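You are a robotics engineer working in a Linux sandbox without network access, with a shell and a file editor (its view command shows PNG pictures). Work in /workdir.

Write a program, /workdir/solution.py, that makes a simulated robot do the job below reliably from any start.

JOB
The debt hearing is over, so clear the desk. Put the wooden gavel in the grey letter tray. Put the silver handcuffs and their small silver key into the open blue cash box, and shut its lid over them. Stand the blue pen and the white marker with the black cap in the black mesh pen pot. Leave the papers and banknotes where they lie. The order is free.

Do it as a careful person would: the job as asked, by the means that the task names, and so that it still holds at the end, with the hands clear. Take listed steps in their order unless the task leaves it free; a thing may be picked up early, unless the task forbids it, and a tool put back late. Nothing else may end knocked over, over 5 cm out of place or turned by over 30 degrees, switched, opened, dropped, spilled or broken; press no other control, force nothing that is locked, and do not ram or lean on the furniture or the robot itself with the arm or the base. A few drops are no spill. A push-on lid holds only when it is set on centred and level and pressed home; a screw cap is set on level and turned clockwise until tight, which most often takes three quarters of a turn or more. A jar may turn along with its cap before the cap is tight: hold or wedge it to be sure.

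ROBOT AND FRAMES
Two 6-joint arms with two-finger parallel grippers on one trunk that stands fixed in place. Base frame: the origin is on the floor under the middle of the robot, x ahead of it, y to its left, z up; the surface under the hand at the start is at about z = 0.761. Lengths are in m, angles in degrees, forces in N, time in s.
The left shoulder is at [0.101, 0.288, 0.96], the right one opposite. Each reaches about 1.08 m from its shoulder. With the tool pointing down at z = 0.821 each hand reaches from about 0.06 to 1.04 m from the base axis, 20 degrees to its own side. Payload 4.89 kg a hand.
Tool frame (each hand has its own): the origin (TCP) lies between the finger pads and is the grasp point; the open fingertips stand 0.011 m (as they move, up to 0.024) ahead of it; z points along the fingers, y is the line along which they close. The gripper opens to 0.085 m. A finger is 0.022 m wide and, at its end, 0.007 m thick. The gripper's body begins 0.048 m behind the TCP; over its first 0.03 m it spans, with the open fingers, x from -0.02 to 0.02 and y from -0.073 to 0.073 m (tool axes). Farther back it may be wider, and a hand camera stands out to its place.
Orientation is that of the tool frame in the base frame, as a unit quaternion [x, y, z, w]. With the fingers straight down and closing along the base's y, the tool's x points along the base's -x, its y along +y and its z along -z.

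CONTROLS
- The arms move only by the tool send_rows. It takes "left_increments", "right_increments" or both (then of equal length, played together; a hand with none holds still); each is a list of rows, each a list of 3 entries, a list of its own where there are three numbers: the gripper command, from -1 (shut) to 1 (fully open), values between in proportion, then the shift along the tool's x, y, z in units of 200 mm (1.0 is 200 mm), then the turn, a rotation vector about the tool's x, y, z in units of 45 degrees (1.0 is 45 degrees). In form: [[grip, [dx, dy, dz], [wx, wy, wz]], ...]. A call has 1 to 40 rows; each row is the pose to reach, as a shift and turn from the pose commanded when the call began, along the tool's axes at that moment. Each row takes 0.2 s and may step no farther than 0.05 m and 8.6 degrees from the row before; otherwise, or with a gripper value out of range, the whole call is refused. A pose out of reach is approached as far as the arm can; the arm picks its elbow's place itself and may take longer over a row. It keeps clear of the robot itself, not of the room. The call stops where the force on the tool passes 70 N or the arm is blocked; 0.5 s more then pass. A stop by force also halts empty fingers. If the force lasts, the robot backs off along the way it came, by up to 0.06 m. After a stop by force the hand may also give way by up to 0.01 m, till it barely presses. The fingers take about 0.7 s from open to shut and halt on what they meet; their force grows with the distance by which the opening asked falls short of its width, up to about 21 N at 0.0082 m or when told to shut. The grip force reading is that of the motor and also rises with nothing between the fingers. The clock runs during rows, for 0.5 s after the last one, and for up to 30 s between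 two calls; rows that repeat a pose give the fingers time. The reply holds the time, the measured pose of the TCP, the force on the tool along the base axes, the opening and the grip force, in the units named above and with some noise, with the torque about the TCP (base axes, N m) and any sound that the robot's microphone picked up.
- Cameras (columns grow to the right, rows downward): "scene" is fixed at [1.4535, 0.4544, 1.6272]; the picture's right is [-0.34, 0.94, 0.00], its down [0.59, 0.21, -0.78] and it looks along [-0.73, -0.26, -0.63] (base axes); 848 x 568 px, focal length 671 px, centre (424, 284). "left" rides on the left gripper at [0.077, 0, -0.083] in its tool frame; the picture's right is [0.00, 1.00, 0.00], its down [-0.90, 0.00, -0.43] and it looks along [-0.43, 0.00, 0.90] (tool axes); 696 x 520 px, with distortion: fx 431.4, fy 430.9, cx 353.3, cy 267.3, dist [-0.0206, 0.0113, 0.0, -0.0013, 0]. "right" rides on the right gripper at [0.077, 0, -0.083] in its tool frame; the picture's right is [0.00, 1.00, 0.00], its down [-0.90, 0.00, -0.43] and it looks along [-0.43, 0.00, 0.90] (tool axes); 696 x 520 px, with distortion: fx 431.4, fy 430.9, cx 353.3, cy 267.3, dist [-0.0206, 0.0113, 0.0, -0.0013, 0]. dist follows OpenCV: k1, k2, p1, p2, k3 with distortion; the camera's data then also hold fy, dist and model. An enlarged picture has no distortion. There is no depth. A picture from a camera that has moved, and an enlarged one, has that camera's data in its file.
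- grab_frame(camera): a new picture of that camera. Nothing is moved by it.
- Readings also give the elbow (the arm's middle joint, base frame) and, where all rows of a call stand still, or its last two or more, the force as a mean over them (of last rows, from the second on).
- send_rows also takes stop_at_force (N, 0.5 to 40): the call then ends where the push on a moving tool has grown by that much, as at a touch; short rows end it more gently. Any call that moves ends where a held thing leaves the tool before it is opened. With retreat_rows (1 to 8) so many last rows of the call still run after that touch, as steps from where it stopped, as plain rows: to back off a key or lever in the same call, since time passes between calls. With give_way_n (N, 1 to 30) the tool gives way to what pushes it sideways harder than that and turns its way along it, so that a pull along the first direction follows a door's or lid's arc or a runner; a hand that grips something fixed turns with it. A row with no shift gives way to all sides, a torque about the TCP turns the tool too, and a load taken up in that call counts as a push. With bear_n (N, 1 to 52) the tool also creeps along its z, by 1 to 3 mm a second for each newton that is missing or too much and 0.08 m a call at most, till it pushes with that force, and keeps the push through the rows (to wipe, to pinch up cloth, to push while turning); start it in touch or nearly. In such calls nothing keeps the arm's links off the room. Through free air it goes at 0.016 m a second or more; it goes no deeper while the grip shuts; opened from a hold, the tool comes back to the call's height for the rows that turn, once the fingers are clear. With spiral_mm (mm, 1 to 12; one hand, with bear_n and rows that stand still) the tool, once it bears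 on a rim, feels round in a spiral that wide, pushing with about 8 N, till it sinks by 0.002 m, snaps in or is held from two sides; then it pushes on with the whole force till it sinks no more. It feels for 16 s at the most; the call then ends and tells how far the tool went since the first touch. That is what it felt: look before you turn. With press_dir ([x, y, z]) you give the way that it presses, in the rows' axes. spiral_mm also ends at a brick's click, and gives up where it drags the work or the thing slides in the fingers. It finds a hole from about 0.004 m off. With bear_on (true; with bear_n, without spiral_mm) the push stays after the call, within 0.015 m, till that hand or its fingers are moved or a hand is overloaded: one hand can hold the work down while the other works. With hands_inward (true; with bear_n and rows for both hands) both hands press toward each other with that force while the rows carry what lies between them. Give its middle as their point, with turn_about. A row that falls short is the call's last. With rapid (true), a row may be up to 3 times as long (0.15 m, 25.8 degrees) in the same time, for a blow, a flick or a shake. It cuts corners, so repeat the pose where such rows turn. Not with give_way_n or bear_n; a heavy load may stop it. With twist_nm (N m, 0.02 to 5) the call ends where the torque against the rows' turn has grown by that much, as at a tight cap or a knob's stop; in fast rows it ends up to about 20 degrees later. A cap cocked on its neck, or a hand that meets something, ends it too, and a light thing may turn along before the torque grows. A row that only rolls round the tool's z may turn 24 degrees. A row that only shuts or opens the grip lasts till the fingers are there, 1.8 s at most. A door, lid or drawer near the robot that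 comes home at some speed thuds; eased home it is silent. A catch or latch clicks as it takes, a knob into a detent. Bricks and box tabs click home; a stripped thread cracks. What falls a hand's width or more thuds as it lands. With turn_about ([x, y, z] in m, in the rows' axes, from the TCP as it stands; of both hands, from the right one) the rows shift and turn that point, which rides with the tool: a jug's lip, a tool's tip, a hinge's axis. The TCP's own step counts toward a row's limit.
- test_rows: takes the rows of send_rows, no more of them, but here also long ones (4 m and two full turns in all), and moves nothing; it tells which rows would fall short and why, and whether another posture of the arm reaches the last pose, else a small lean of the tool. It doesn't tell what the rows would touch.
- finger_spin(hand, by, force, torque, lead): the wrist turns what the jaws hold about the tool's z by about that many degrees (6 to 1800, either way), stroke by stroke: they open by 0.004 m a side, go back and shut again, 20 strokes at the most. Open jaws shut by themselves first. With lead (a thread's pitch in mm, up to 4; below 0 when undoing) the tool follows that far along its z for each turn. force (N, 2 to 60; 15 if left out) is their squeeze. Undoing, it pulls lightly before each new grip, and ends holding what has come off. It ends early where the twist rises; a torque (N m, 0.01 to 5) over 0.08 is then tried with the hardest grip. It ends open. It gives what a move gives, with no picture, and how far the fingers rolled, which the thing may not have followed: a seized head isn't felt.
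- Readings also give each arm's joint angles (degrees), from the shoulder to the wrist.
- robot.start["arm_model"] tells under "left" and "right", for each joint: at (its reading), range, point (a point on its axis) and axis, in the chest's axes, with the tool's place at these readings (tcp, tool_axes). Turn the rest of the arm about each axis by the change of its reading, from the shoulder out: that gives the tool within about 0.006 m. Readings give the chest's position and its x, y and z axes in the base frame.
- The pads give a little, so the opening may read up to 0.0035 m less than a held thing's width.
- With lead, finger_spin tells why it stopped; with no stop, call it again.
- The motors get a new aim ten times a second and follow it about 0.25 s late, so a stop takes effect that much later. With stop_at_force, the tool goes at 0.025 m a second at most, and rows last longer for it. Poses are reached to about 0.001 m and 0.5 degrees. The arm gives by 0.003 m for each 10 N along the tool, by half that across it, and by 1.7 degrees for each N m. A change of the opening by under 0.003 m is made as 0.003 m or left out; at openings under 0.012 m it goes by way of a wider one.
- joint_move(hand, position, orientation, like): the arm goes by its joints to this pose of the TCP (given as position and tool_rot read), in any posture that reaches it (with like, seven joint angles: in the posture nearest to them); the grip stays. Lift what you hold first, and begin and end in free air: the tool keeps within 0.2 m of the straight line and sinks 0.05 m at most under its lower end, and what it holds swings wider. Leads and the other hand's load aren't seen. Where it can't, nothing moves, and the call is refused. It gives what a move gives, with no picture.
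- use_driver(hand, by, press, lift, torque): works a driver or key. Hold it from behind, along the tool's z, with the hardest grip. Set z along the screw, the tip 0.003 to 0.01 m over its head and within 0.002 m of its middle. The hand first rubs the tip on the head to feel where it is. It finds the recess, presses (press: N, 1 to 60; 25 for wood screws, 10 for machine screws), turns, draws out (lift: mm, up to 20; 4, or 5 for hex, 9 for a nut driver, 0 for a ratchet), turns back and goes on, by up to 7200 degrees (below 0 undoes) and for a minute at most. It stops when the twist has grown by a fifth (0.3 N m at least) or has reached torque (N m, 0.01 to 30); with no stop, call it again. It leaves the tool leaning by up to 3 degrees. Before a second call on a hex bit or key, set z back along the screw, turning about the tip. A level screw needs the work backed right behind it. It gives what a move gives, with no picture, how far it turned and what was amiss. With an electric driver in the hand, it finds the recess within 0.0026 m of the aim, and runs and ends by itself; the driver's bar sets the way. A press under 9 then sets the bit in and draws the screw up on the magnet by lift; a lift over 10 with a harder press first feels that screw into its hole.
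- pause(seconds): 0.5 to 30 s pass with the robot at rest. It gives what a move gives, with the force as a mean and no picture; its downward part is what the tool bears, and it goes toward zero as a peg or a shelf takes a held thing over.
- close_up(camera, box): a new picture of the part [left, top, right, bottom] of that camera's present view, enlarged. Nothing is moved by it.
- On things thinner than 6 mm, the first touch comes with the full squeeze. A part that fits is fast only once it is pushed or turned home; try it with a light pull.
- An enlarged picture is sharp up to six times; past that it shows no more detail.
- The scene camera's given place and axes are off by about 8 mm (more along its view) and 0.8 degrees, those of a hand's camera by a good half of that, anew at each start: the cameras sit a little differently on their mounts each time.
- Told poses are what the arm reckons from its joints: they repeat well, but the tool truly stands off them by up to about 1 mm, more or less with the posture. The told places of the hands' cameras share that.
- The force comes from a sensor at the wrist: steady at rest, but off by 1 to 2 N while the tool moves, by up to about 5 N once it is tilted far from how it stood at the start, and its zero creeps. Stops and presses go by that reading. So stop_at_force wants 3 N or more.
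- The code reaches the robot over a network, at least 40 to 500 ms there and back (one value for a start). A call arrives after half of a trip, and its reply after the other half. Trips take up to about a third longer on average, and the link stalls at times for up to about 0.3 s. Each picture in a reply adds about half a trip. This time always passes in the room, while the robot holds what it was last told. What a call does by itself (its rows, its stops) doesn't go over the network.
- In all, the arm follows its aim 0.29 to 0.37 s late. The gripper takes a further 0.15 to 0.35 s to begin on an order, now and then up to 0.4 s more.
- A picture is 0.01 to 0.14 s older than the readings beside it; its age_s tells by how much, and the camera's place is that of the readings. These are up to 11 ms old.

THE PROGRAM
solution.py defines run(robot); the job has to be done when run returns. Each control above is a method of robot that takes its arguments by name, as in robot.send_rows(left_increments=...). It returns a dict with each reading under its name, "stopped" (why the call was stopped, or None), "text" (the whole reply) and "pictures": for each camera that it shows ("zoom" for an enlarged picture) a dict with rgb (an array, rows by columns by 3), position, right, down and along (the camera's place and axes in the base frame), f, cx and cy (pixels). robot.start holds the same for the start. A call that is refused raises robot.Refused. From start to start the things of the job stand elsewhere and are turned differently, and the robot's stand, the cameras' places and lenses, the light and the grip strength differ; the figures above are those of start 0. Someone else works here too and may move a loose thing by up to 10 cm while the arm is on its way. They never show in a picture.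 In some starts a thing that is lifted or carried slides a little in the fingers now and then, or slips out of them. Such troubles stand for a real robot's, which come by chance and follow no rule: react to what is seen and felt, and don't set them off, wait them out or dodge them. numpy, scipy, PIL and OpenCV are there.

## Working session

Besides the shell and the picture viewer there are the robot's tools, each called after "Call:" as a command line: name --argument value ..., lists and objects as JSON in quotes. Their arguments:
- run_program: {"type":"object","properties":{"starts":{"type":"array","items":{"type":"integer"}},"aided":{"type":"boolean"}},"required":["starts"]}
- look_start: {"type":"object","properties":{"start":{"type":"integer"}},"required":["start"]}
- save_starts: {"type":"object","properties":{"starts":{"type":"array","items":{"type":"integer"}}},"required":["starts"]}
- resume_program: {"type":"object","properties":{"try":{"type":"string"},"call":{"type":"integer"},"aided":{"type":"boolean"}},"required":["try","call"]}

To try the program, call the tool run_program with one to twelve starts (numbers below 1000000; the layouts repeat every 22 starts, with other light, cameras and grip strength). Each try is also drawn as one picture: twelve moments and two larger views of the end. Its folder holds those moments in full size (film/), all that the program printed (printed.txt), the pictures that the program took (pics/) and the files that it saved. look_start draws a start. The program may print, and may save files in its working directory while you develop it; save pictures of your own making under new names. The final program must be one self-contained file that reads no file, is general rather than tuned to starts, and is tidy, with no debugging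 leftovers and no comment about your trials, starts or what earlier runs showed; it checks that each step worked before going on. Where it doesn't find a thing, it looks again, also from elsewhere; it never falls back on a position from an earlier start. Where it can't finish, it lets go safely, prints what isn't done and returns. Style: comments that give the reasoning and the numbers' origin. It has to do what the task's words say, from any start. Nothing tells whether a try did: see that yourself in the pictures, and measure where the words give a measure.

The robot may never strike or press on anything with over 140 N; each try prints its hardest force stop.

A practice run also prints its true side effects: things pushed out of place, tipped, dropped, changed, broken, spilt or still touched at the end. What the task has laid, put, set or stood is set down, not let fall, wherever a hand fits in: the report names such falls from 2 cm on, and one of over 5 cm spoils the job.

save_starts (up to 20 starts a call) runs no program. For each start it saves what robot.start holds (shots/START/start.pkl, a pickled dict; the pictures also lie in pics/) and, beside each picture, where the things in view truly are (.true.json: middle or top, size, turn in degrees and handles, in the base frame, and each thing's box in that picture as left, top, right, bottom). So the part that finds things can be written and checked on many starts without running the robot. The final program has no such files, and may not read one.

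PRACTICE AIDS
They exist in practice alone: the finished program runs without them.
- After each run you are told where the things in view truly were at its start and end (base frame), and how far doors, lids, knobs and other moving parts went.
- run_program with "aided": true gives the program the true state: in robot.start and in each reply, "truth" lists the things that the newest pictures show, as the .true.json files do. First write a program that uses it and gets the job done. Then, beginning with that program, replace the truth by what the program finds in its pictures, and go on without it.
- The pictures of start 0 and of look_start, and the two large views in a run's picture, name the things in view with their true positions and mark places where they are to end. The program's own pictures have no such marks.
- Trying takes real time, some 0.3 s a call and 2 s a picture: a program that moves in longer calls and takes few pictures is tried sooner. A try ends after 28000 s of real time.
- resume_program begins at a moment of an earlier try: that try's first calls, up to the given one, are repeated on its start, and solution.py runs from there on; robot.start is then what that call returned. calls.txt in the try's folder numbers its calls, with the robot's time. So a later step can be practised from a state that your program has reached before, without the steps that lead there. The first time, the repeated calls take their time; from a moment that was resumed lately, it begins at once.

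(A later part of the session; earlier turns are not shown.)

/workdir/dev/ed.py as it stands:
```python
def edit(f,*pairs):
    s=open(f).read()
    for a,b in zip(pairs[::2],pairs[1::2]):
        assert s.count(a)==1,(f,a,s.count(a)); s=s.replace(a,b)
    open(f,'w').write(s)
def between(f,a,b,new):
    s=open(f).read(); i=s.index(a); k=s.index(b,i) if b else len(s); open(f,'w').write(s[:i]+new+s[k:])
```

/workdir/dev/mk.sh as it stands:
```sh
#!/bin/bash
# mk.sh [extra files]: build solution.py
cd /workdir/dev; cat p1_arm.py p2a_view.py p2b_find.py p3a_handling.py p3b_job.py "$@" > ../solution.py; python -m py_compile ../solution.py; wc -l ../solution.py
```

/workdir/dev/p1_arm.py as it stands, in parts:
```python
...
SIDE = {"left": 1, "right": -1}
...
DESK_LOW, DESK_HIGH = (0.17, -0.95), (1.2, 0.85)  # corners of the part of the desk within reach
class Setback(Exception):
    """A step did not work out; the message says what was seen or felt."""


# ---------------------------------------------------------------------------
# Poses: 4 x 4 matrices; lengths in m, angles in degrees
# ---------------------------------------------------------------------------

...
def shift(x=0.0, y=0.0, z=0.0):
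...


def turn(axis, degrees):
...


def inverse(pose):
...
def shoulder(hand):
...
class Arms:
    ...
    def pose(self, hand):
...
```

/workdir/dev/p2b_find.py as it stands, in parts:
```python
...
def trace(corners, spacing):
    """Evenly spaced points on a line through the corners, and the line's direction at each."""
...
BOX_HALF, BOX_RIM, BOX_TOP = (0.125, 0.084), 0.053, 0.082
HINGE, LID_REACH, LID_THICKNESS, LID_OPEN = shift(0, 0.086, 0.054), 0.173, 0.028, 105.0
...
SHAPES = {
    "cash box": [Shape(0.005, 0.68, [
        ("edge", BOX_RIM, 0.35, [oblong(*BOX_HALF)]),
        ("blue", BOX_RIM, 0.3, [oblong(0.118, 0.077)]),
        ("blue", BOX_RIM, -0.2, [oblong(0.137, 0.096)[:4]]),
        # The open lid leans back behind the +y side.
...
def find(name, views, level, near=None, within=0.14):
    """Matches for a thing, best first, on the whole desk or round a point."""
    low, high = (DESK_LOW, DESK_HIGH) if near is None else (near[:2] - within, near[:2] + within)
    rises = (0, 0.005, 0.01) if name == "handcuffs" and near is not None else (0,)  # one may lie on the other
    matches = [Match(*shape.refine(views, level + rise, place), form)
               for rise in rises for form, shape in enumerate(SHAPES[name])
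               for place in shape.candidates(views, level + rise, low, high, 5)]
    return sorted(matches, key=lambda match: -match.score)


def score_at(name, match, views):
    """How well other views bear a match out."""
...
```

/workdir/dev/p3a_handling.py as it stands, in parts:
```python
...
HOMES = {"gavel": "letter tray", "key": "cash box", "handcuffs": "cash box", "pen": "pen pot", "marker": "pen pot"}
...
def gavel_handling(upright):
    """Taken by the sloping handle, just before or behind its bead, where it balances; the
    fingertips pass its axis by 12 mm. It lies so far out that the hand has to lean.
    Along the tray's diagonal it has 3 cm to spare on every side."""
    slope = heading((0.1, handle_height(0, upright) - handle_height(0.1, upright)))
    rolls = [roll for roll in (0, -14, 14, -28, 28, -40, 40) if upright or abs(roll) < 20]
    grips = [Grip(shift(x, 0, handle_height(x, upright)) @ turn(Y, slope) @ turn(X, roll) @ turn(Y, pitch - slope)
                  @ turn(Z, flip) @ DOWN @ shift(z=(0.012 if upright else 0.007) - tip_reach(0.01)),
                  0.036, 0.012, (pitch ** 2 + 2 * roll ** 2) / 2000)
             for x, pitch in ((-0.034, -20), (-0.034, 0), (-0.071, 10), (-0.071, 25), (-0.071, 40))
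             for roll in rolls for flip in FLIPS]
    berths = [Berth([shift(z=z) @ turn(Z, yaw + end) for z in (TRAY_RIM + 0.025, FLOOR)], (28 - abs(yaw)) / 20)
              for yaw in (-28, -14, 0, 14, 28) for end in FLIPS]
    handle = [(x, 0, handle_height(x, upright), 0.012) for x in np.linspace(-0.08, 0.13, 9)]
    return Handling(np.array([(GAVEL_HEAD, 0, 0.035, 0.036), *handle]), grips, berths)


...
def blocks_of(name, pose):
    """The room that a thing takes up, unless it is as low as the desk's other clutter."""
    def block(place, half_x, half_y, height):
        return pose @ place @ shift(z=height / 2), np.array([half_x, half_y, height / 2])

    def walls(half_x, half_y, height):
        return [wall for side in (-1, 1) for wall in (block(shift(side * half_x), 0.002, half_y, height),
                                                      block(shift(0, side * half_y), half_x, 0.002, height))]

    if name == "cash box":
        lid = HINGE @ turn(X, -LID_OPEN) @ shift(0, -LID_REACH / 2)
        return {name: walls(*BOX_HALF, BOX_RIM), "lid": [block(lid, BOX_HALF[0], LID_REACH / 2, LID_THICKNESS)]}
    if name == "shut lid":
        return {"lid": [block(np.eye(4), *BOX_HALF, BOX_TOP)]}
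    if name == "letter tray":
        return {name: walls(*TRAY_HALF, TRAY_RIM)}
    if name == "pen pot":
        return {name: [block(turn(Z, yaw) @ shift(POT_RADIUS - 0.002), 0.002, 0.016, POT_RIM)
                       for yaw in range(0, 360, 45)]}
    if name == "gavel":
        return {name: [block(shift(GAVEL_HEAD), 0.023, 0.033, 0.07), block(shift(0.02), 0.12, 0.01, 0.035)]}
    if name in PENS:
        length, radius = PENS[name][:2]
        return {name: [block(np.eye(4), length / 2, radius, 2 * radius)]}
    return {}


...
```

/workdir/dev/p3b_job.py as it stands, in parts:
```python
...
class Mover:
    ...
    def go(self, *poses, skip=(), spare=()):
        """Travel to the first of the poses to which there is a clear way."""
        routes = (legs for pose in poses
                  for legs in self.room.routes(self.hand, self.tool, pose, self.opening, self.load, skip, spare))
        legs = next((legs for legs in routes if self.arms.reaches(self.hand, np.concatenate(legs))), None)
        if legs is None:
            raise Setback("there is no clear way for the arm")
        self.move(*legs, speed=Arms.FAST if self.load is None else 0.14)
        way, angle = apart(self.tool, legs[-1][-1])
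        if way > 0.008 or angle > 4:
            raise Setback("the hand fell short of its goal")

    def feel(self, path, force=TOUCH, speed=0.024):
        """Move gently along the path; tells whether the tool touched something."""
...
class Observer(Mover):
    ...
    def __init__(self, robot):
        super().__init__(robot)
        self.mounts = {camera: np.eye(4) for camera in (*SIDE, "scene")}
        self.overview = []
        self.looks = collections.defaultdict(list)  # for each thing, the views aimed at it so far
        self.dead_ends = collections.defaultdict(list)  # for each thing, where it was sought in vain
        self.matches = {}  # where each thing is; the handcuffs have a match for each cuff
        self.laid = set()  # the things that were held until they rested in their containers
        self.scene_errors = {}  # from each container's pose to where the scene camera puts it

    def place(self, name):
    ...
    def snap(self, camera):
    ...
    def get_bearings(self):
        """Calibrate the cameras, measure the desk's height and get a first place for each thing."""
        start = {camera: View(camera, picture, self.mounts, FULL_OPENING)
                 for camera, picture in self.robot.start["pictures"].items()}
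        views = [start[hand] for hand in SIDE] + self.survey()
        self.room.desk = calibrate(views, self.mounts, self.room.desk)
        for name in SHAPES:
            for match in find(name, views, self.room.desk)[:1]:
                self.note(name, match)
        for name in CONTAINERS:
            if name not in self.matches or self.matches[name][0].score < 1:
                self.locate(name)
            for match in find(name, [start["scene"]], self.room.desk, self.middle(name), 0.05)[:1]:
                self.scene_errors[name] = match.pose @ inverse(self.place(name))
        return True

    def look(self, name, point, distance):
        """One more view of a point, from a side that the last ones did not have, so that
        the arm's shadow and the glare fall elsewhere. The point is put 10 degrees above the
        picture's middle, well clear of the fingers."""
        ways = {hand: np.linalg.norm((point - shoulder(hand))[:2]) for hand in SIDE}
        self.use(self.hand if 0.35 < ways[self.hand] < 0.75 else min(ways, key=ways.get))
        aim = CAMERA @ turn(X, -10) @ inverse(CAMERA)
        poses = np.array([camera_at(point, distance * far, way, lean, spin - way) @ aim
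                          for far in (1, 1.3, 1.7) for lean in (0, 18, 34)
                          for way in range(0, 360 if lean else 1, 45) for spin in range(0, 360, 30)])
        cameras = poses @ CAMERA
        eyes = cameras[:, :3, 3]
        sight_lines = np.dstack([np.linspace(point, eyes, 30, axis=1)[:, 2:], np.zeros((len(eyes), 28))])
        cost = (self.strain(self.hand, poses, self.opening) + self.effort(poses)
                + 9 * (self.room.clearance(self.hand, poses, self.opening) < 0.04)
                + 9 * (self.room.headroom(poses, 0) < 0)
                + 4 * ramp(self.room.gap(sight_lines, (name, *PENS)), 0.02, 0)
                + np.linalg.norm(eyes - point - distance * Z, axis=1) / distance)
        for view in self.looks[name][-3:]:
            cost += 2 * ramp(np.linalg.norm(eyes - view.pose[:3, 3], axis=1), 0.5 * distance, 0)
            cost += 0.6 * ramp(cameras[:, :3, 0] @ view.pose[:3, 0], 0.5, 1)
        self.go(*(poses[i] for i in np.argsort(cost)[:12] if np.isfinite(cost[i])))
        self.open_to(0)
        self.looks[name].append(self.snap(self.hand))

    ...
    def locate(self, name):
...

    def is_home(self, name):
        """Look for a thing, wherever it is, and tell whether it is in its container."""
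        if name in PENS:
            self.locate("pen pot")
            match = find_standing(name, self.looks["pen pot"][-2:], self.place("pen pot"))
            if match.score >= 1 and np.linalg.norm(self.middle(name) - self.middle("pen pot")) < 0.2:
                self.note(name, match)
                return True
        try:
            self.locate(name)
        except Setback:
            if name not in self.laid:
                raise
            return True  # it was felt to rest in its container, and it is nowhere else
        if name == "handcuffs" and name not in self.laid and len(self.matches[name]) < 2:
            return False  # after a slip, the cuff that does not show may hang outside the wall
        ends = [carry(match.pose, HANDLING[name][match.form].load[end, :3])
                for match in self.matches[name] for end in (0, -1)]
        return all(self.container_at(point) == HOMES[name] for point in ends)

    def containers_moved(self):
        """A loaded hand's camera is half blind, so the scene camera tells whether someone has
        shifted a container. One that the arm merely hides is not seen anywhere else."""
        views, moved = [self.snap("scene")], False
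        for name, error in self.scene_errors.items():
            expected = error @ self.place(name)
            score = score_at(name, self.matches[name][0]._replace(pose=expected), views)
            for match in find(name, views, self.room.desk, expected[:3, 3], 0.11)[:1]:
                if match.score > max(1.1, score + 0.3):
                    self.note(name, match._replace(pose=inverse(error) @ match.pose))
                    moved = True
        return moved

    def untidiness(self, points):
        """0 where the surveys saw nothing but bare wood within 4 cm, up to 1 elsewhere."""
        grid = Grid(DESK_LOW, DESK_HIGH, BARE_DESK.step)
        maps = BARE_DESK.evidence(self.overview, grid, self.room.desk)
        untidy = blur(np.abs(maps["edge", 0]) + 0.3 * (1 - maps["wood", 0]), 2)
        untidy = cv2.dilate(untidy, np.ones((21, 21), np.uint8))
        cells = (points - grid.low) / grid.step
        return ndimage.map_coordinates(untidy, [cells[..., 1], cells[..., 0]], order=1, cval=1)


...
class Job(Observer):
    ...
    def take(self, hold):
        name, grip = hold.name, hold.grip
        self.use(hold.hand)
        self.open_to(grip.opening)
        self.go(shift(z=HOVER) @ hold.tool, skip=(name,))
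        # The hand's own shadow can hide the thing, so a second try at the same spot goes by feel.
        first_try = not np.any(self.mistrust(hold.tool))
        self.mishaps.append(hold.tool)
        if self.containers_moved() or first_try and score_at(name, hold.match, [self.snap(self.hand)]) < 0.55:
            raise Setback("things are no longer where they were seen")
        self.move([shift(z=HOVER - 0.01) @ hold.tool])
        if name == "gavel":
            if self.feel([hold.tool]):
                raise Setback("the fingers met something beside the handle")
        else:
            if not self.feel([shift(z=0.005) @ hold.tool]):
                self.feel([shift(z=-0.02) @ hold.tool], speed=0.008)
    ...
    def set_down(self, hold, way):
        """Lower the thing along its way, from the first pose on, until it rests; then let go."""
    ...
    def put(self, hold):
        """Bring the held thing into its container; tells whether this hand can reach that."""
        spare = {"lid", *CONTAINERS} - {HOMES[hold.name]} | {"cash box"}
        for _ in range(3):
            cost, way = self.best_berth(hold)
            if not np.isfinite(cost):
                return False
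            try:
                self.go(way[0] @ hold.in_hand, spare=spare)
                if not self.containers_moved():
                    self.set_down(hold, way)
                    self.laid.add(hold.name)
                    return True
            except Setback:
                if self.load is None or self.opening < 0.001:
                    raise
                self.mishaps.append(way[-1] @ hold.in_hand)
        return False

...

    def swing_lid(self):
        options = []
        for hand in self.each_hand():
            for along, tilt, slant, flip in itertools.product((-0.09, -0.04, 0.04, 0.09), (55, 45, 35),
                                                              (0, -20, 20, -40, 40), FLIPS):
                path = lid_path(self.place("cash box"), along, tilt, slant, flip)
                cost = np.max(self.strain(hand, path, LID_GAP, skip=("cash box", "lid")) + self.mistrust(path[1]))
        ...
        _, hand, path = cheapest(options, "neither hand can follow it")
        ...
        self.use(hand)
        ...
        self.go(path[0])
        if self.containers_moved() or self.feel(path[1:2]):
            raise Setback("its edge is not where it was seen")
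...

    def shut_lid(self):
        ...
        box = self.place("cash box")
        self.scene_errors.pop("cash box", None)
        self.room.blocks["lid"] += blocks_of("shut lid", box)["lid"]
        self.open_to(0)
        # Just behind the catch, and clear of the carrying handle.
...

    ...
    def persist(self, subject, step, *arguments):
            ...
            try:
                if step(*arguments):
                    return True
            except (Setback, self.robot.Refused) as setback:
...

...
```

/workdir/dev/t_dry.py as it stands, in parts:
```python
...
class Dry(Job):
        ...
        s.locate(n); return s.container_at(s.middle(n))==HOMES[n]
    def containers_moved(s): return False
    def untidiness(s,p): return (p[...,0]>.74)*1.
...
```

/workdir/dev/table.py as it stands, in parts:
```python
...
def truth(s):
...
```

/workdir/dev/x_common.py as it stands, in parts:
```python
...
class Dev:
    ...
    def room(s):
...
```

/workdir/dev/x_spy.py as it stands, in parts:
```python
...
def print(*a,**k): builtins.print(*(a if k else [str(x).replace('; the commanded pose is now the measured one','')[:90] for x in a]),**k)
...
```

View /workdir/dev/m1.png

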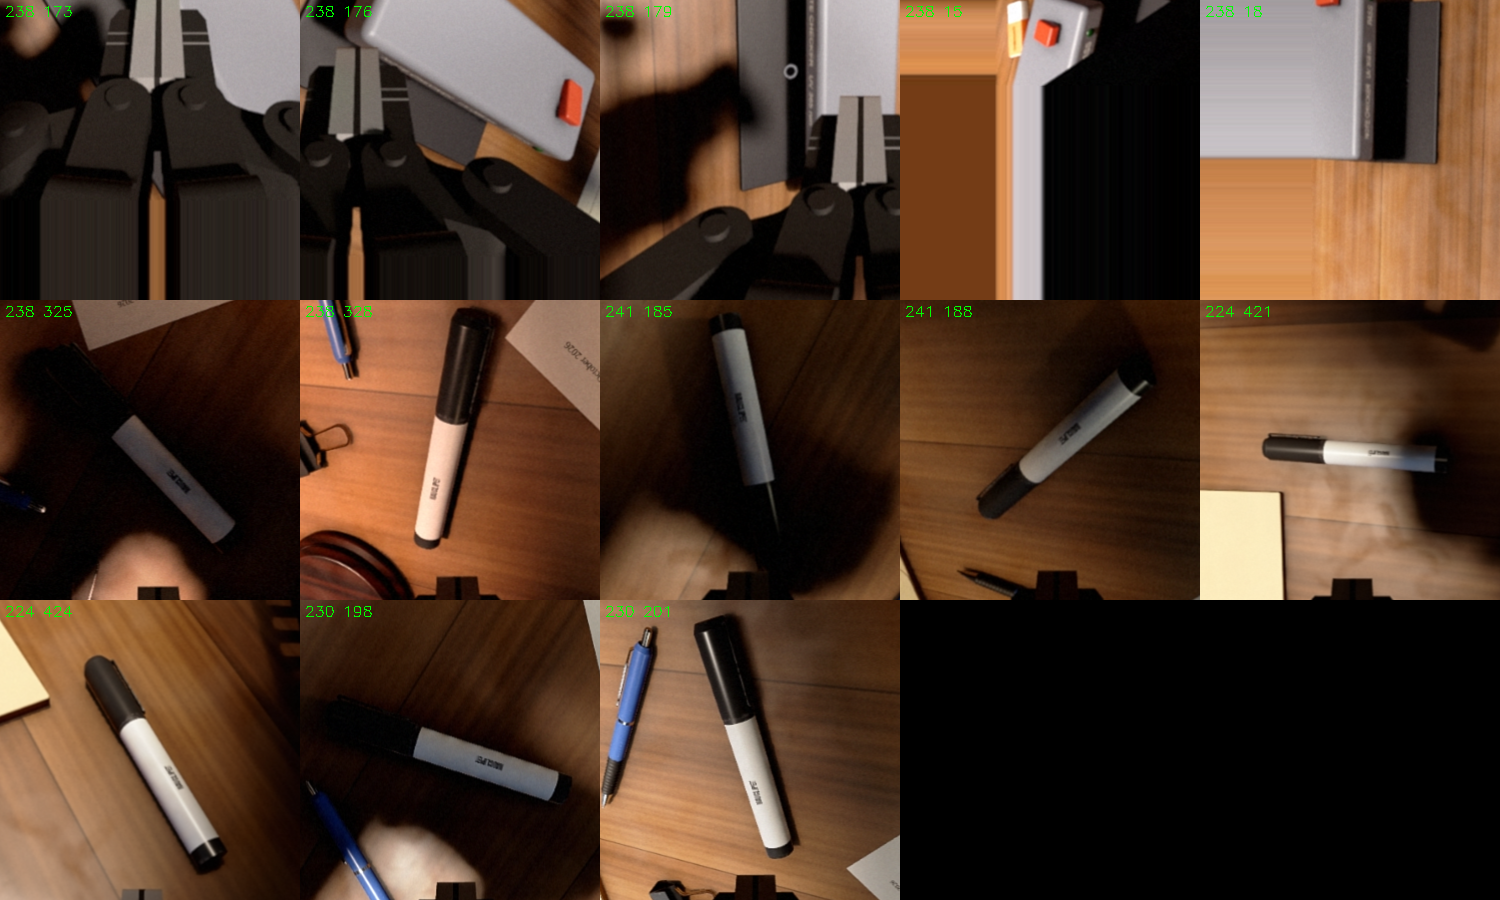

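```bash
cd /workdir/dev && python - <<'E'
from ed import *
edit('p1_arm.py','''    """A step did not work out; the message says what was seen or felt."""
''','''    """A step did not work out; the message says what was seen or felt."""


class NoWay(Setback):
    """No clear way was found for the arm, so it has not moved."""
''')
edit('p2b_find.py','''    """Matches for a thing, best first, on the whole desk or round a point."""''',
'''    """Matches for a thing, best first, on the whole desk or round a point. Those that would
    topple off the desk's near edge, or lie beyond both arms' reach, are something else."""''',
'''    return sorted(matches, key=lambda match: -match.score)''',
'''    matches = [match for match in matches if match.pose[0, 3] > DESK_LOW[0] + SHAPES[name][0].radius / 3
               and min(np.linalg.norm(match.pose[:3, 3] - shoulder(hand)) for hand in SIDE) < 1.1 + SHAPES[name][0].radius / 3]
    return sorted(matches, key=lambda match: -match.score)''')
edit('p3a_handling.py','''    if name == "cash box":
        lid = HINGE @ turn(X, -LID_OPEN) @ shift(0, -LID_REACH / 2)
        return {name: walls(*BOX_HALF, BOX_RIM), "lid": [block(lid, BOX_HALF[0], LID_REACH / 2, LID_THICKNESS)]}
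''','''    def lid(angle):
        return block(HINGE @ turn(X, -angle) @ shift(0, -LID_REACH / 2), BOX_HALF[0], LID_REACH / 2, LID_THICKNESS)

    if name == "cash box":
        return {name: walls(*BOX_HALF, BOX_RIM), "lid": [lid(LID_OPEN)]}
    if name == "swinging lid":
        return {"lid": [lid(angle) for angle in np.linspace(0, LID_OPEN, 8)]}
''')
edit('p3b_job.py','raise Setback("there is no clear way for the arm")','raise NoWay("there is no clear way for the arm")',
'''        self.scene_errors = {}  # from each container's pose to where the scene camera puts it
''','''        self.scene_matches = {}  # where the scene camera, with its own errors, last saw each container
        self.unsure = set()  # the containers whose places a hand's camera has yet to confirm
''',
'''                self.scene_errors[name] = match.pose @ inverse(self.place(name))
''','''                self.scene_matches[name] = match
''',
'''        self.go(*(poses[i] for i in np.argsort(cost)[:12] if np.isfinite(cost[i])))
''','''        with contextlib.suppress(NoWay):  # then the view from here has to do
            self.go(*(poses[i] for i in np.argsort(cost)[:12] if np.isfinite(cost[i])))
''',
'''    def is_home(self, name):
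        """Look for a thing, wherever it is, and tell whether it is in its container."""
''','''    def lies_as_laid(self, name):
        """It is known just where and how the thing was set down, so even a faint match there,
        as in a container's shade, confirms it."""
        match = self.matches[name][0]
        self.look(name, match.pose[:3, 3], 1.2 * SHAPES[name][0].view_distance)
        return score_at(name, match, self.looks[name][-1:]) > 0.8

    def is_home(self, name):
        """Look for a thing, wherever it is, and tell whether it is in its container."""
''',
'''                return True
        try:
            self.locate(name)''','''                return True
        elif name in self.laid and any(self.lies_as_laid(name) for _ in range(3)):
            return True
        try:
            self.locate(name)''',
'''        if self.containers_moved() or first_try''','''        if self.moved_containers() or first_try''',
'''                if not self.containers_moved():
                    self.set_down(hold, way)
                    self.laid.add(hold.name)
                    return True
''','''                if HOMES[hold.name] in self.moved_containers():
                    return False
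                self.set_down(hold, way)
                self.laid.add(hold.name)
                return True
''',
'''        """Bring the held thing into its container; tells whether this hand can reach that."""''','''        """Bring the held thing into its container; tells whether that could be done."""''',
'''        if self.containers_moved() or self.feel(path[1:2]):''','''        if self.moved_containers() or self.feel(path[1:2]):''',
'''    def swing_lid(self):
        options = []
''','''    def swing_lid(self):
        self.room.blocks.update(blocks_of("swinging lid", self.place("cash box")))
        options = []
''',
'''        self.scene_errors.pop("cash box", None)
        self.room.blocks["lid"] += blocks_of("shut lid", box)["lid"]
''','''        self.scene_matches.pop("cash box", None)
        self.room.blocks["lid"] = blocks_of("cash box", box)["lid"] + blocks_of("shut lid", box)["lid"]
''',
'''            try:
                if step(*arguments):''','''            try:
                self.confirm_containers()
                if step(*arguments):''')
between('p3b_job.py','    def containers_moved(self):','    def untidiness','''    def moved_containers(self):
        """A busy hand's camera is half blind, so the scene camera tells whether someone may have
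        shifted a container; one that the arm merely hides is not seen anywhere else. Until that
        is settled, the arms keep clear of both places."""
        views = [self.snap("scene")]
        for name, before in self.scene_matches.items():
            for match in find(name, views, self.room.desk, before.pose[:3, 3], 0.11)[:1]:
                if match.score > max(1.1, score_at(name, before, views) + 0.3):
                    self.scene_matches[name] = match
                    self.unsure.add(name)
                    moved = shift(*(match.pose - before.pose)[:3, 3]) @ self.place(name)
                    for part, blocks in blocks_of(name, moved).items():
                        self.room.blocks[part] += blocks
        return self.unsure

    def confirm_containers(self):
        while self.unsure:
            self.locate(self.unsure.pop())

''')
edit('t_dry.py','def containers_moved(s): return False','def moved_containers(s): return set()')
E
python - <<'E'
import sys; sys.path.insert(0,'/workdir/dev')
from lib import *
from table import truth
for n in ('gavel','handcuffs','pen','marker pen'):
    print(n,max(min(np.linalg.norm(np.array(truth(s)[n]['centre'])-shoulder(h)) for h in SIDE) for s in range(22) if n in truth(s)))
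E
cd /workdir/dev; python t_dry.py 0 0
```

```text
gavel 1.0512549643164593
handcuffs 0.9343302414028993
pen 0.8474933628058688
marker pen 0.8954808764010541
0 gl kr hl(f2 p0>24 pull0) Ll mr pr 357s 10s
1 gl > gr kl hl(f2 p0>24 pull0) Ll mr pr 383s 22s
2 gl kr hl(f2 p0>12 pull0) Ll mr pr 345s 9s
3 gr kr hl(f2 p0>24 pull0) Ll mr pr 347s 12s
4 gl kl hl(f2 p0>12 pull0) Ll mr pr 358s 13s
5 gl kr hl(f2 p0>12 pull0) Ll mr pr 346s 12s
6 gl kl hl(f2 p0>12 pull0) Ll mr pr 382s 13s
7 gr kl hl(f2 p0>36 pull0) Ll mr pr 361s 12s
8 gr kr hr(f2 p0>24 pull0) Ll mr pr 362s 11s
9 gr kr hr(f2 p0>12 pull0) Lr mr pr 314s 11s
10 gr kl hl(f2 p0>24 pull0) Ll mr pr 358s 12s
11 gr kr hr(f0 p0>36 pull0) Ll mr pr 376s 10s
12 gr kr hr(f2 p0>24 pull0) Ll mr pr 351s 11s
13 gl kl hl(f2 p0>24 pull0) Ll ml pr 365s 13s
14 gr kr hl(f2 p0>24 pull0) Ll mr pr 349s 14s
15 gr kr hr(f0 p0>24 pull0) Ll mr pr 327s 12s
16 gr kr hr(f2 p0>12 pull0) Ll mr pr 354s 12s
17 gr kl hl(f2 p0>24 pull0) Ll mr pr 352s 13s
18 gr kl hl(f2 p0>24 pull0) Ll mr pr 351s 12s
19 gl kr hl(f0 p0>0 pull0) Ll mr pr 354s 10s
20 gr kr > kl hl(f2 p0>12 pull0) Ll mr pr 379s 18s
21 gl kl hl(f2 p0>24 pull0) Ll mr pr 354s 13s
```

```bash
cd /workdir/dev && cat > t_moved.py <<'E'
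import glob,re,sys,numpy as np
# things whose true place changed on the desk while never lifted
for d in sorted(glob.glob('/workdir/runs/'+sys.argv[1])):
    try: lines=open(d+'/trace.txt').read().splitlines()
    except: continue
    seen=set()
    for i,l in enumerate(lines):
        m=re.search(r'truth (gavel|pen|marker pen|handcuff key|handcuffs|pen pot|cash box|letter tray) \[(.*?)\]',l)
        if m and m[1] not in seen:
            seen.add(m[1]); prev=[x for x in lines[:i] if re.search(r' [lr] t\d+ ',x)][-1]
            p=np.array(eval(re.search(r'\[.*?\]',prev)[0])); c=np.array(eval(m[2])); w=float(re.search(r' w (\S+)',prev)[1])
            if m[1] not in('pen pot','cash box') and (w>.02 or w<.001): print(d[-12:],l[:70],'| tool',p.round(2),w)
E
python t_moved.py '01[1245678]_*'
```

```text
/011_start16 134 take handcuffs   truth handcuffs [0.823, -0.12, 0.769] -98.0 1  | tool [ 0.78 -0.19  0.79] 0.0
/011_start16 314 take pen   truth pen [0.737, -0.503, 0.77] 35.0 0  | tool [ 0.77 -0.48  0.84] 0.0
012_start123 89 take handcuffs   truth handcuffs [0.918, 0.135, 0.763] -83.0 2  | tool [0.88 0.08 0.83] 0.0
014_start115 31 keylength   truth handcuff key [0.355, 0.063, 0.772] 100.0 0  | tool [0.36 0.05 0.8 ] 0.0
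014_start115 101 penmid   truth pen [0.782, -0.306, 0.775] -22.0 0  | tool [ 0.8  -0.32  0.83] 0.0245
/014_start16 14 keyring   truth handcuff key [0.411, -0.064, 0.766] -172.0 2  | tool [ 0.4  -0.04  0.79] 0.0
s/015_start2 247 marker   truth marker pen [0.76, -0.174, 0.819] -171.0 1  | tool [ 0.72 -0.18  0.84] 0.0201
s/015_start6 216 pen   truth pen [0.771, -0.222, 0.774] -27.0 33  | tool [ 0.8  -0.3   0.83] 0.0239
s/015_start6 297 marker   truth marker pen [0.869, -0.161, 0.778] 9.0 36  | tool [ 0.84 -0.17  0.84] 0.0
s/016_start2 360 cuff   truth handcuff key [0.357, 0.249, 0.766] 86.0 2  | tool [0.34 0.18 0.89] 0.0
s/016_start4 159 cuff   truth handcuff key [0.503, 0.098, 0.76] 178.0 2  | tool [0.43 0.11 0.89] 0.0
/017_start52 224 marker   truth marker pen [0.755, -0.433, 0.815] 5.0 1  | tool [ 0.8  -0.43  0.83] 0.0201
/017_start59 221 pen   truth pen [0.66, -0.661, 0.77] -95.0 0  | tool [ 0.66 -0.67  0.83] 0.0241
018_start220 185 marker   truth marker pen [0.803, -0.181, 0.819] 12.0 0  | tool [ 0.84 -0.17  0.84] 0.0201
018_start237 194 marker   truth marker pen [0.706, -0.321, 0.774] -174.0 67  | tool [ 0.68 -0.29  0.84] 0.032
018_start238 341 marker   truth marker pen [0.86, -0.324, 0.807] 162.0 0  | tool [ 0.82 -0.31  0.82] 0.0201
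018_start238 371 pen   truth pen [0.786, -0.361, 0.759] -175.0 1  | tool [ 0.71 -0.39  0.83] 0.0239
018_start240 211 marker   truth marker pen [0.77, -0.218, 0.804] 26.0 2  | tool [ 0.81 -0.2   0.82] 0.0201
```

```bash
cd /workdir/dev && python - <<'E'
from ed import *
edit('p3a_handling.py','(0, -14, 14, -28, 28, -40, 40) if','(0, -14, 14, -28, 28, -40, 40, -50, 50) if','(pitch ** 2 + 2 * roll ** 2) / 2000)','(pitch ** 2 + 2 * roll ** 2) / 2000 + 6 * (abs(roll) > 45))')
E
python t_dry.py .09 1 1 8 12 13
./mk.sh x_spy.py
```

```text
1 [gavel draw_clear: neither hand can reach] kl hl(f2 p0>12 pull0) Ll mr pr 295s 9s
8 [gavel draw_clear: neither hand can reach] kr hr(f2 p0>12 pull0) Lr mr pr 329s 12s
12 [gavel draw_clear: neither hand can reach] kl hr(f2 p0>12 pull0) Ll mr pr 321s 10s
13 [gavel draw_clear: neither hand can reach] kl hl(f2 p0>24 pull0) Ll ml pr 330s 11s
1783 ../solution.py
```

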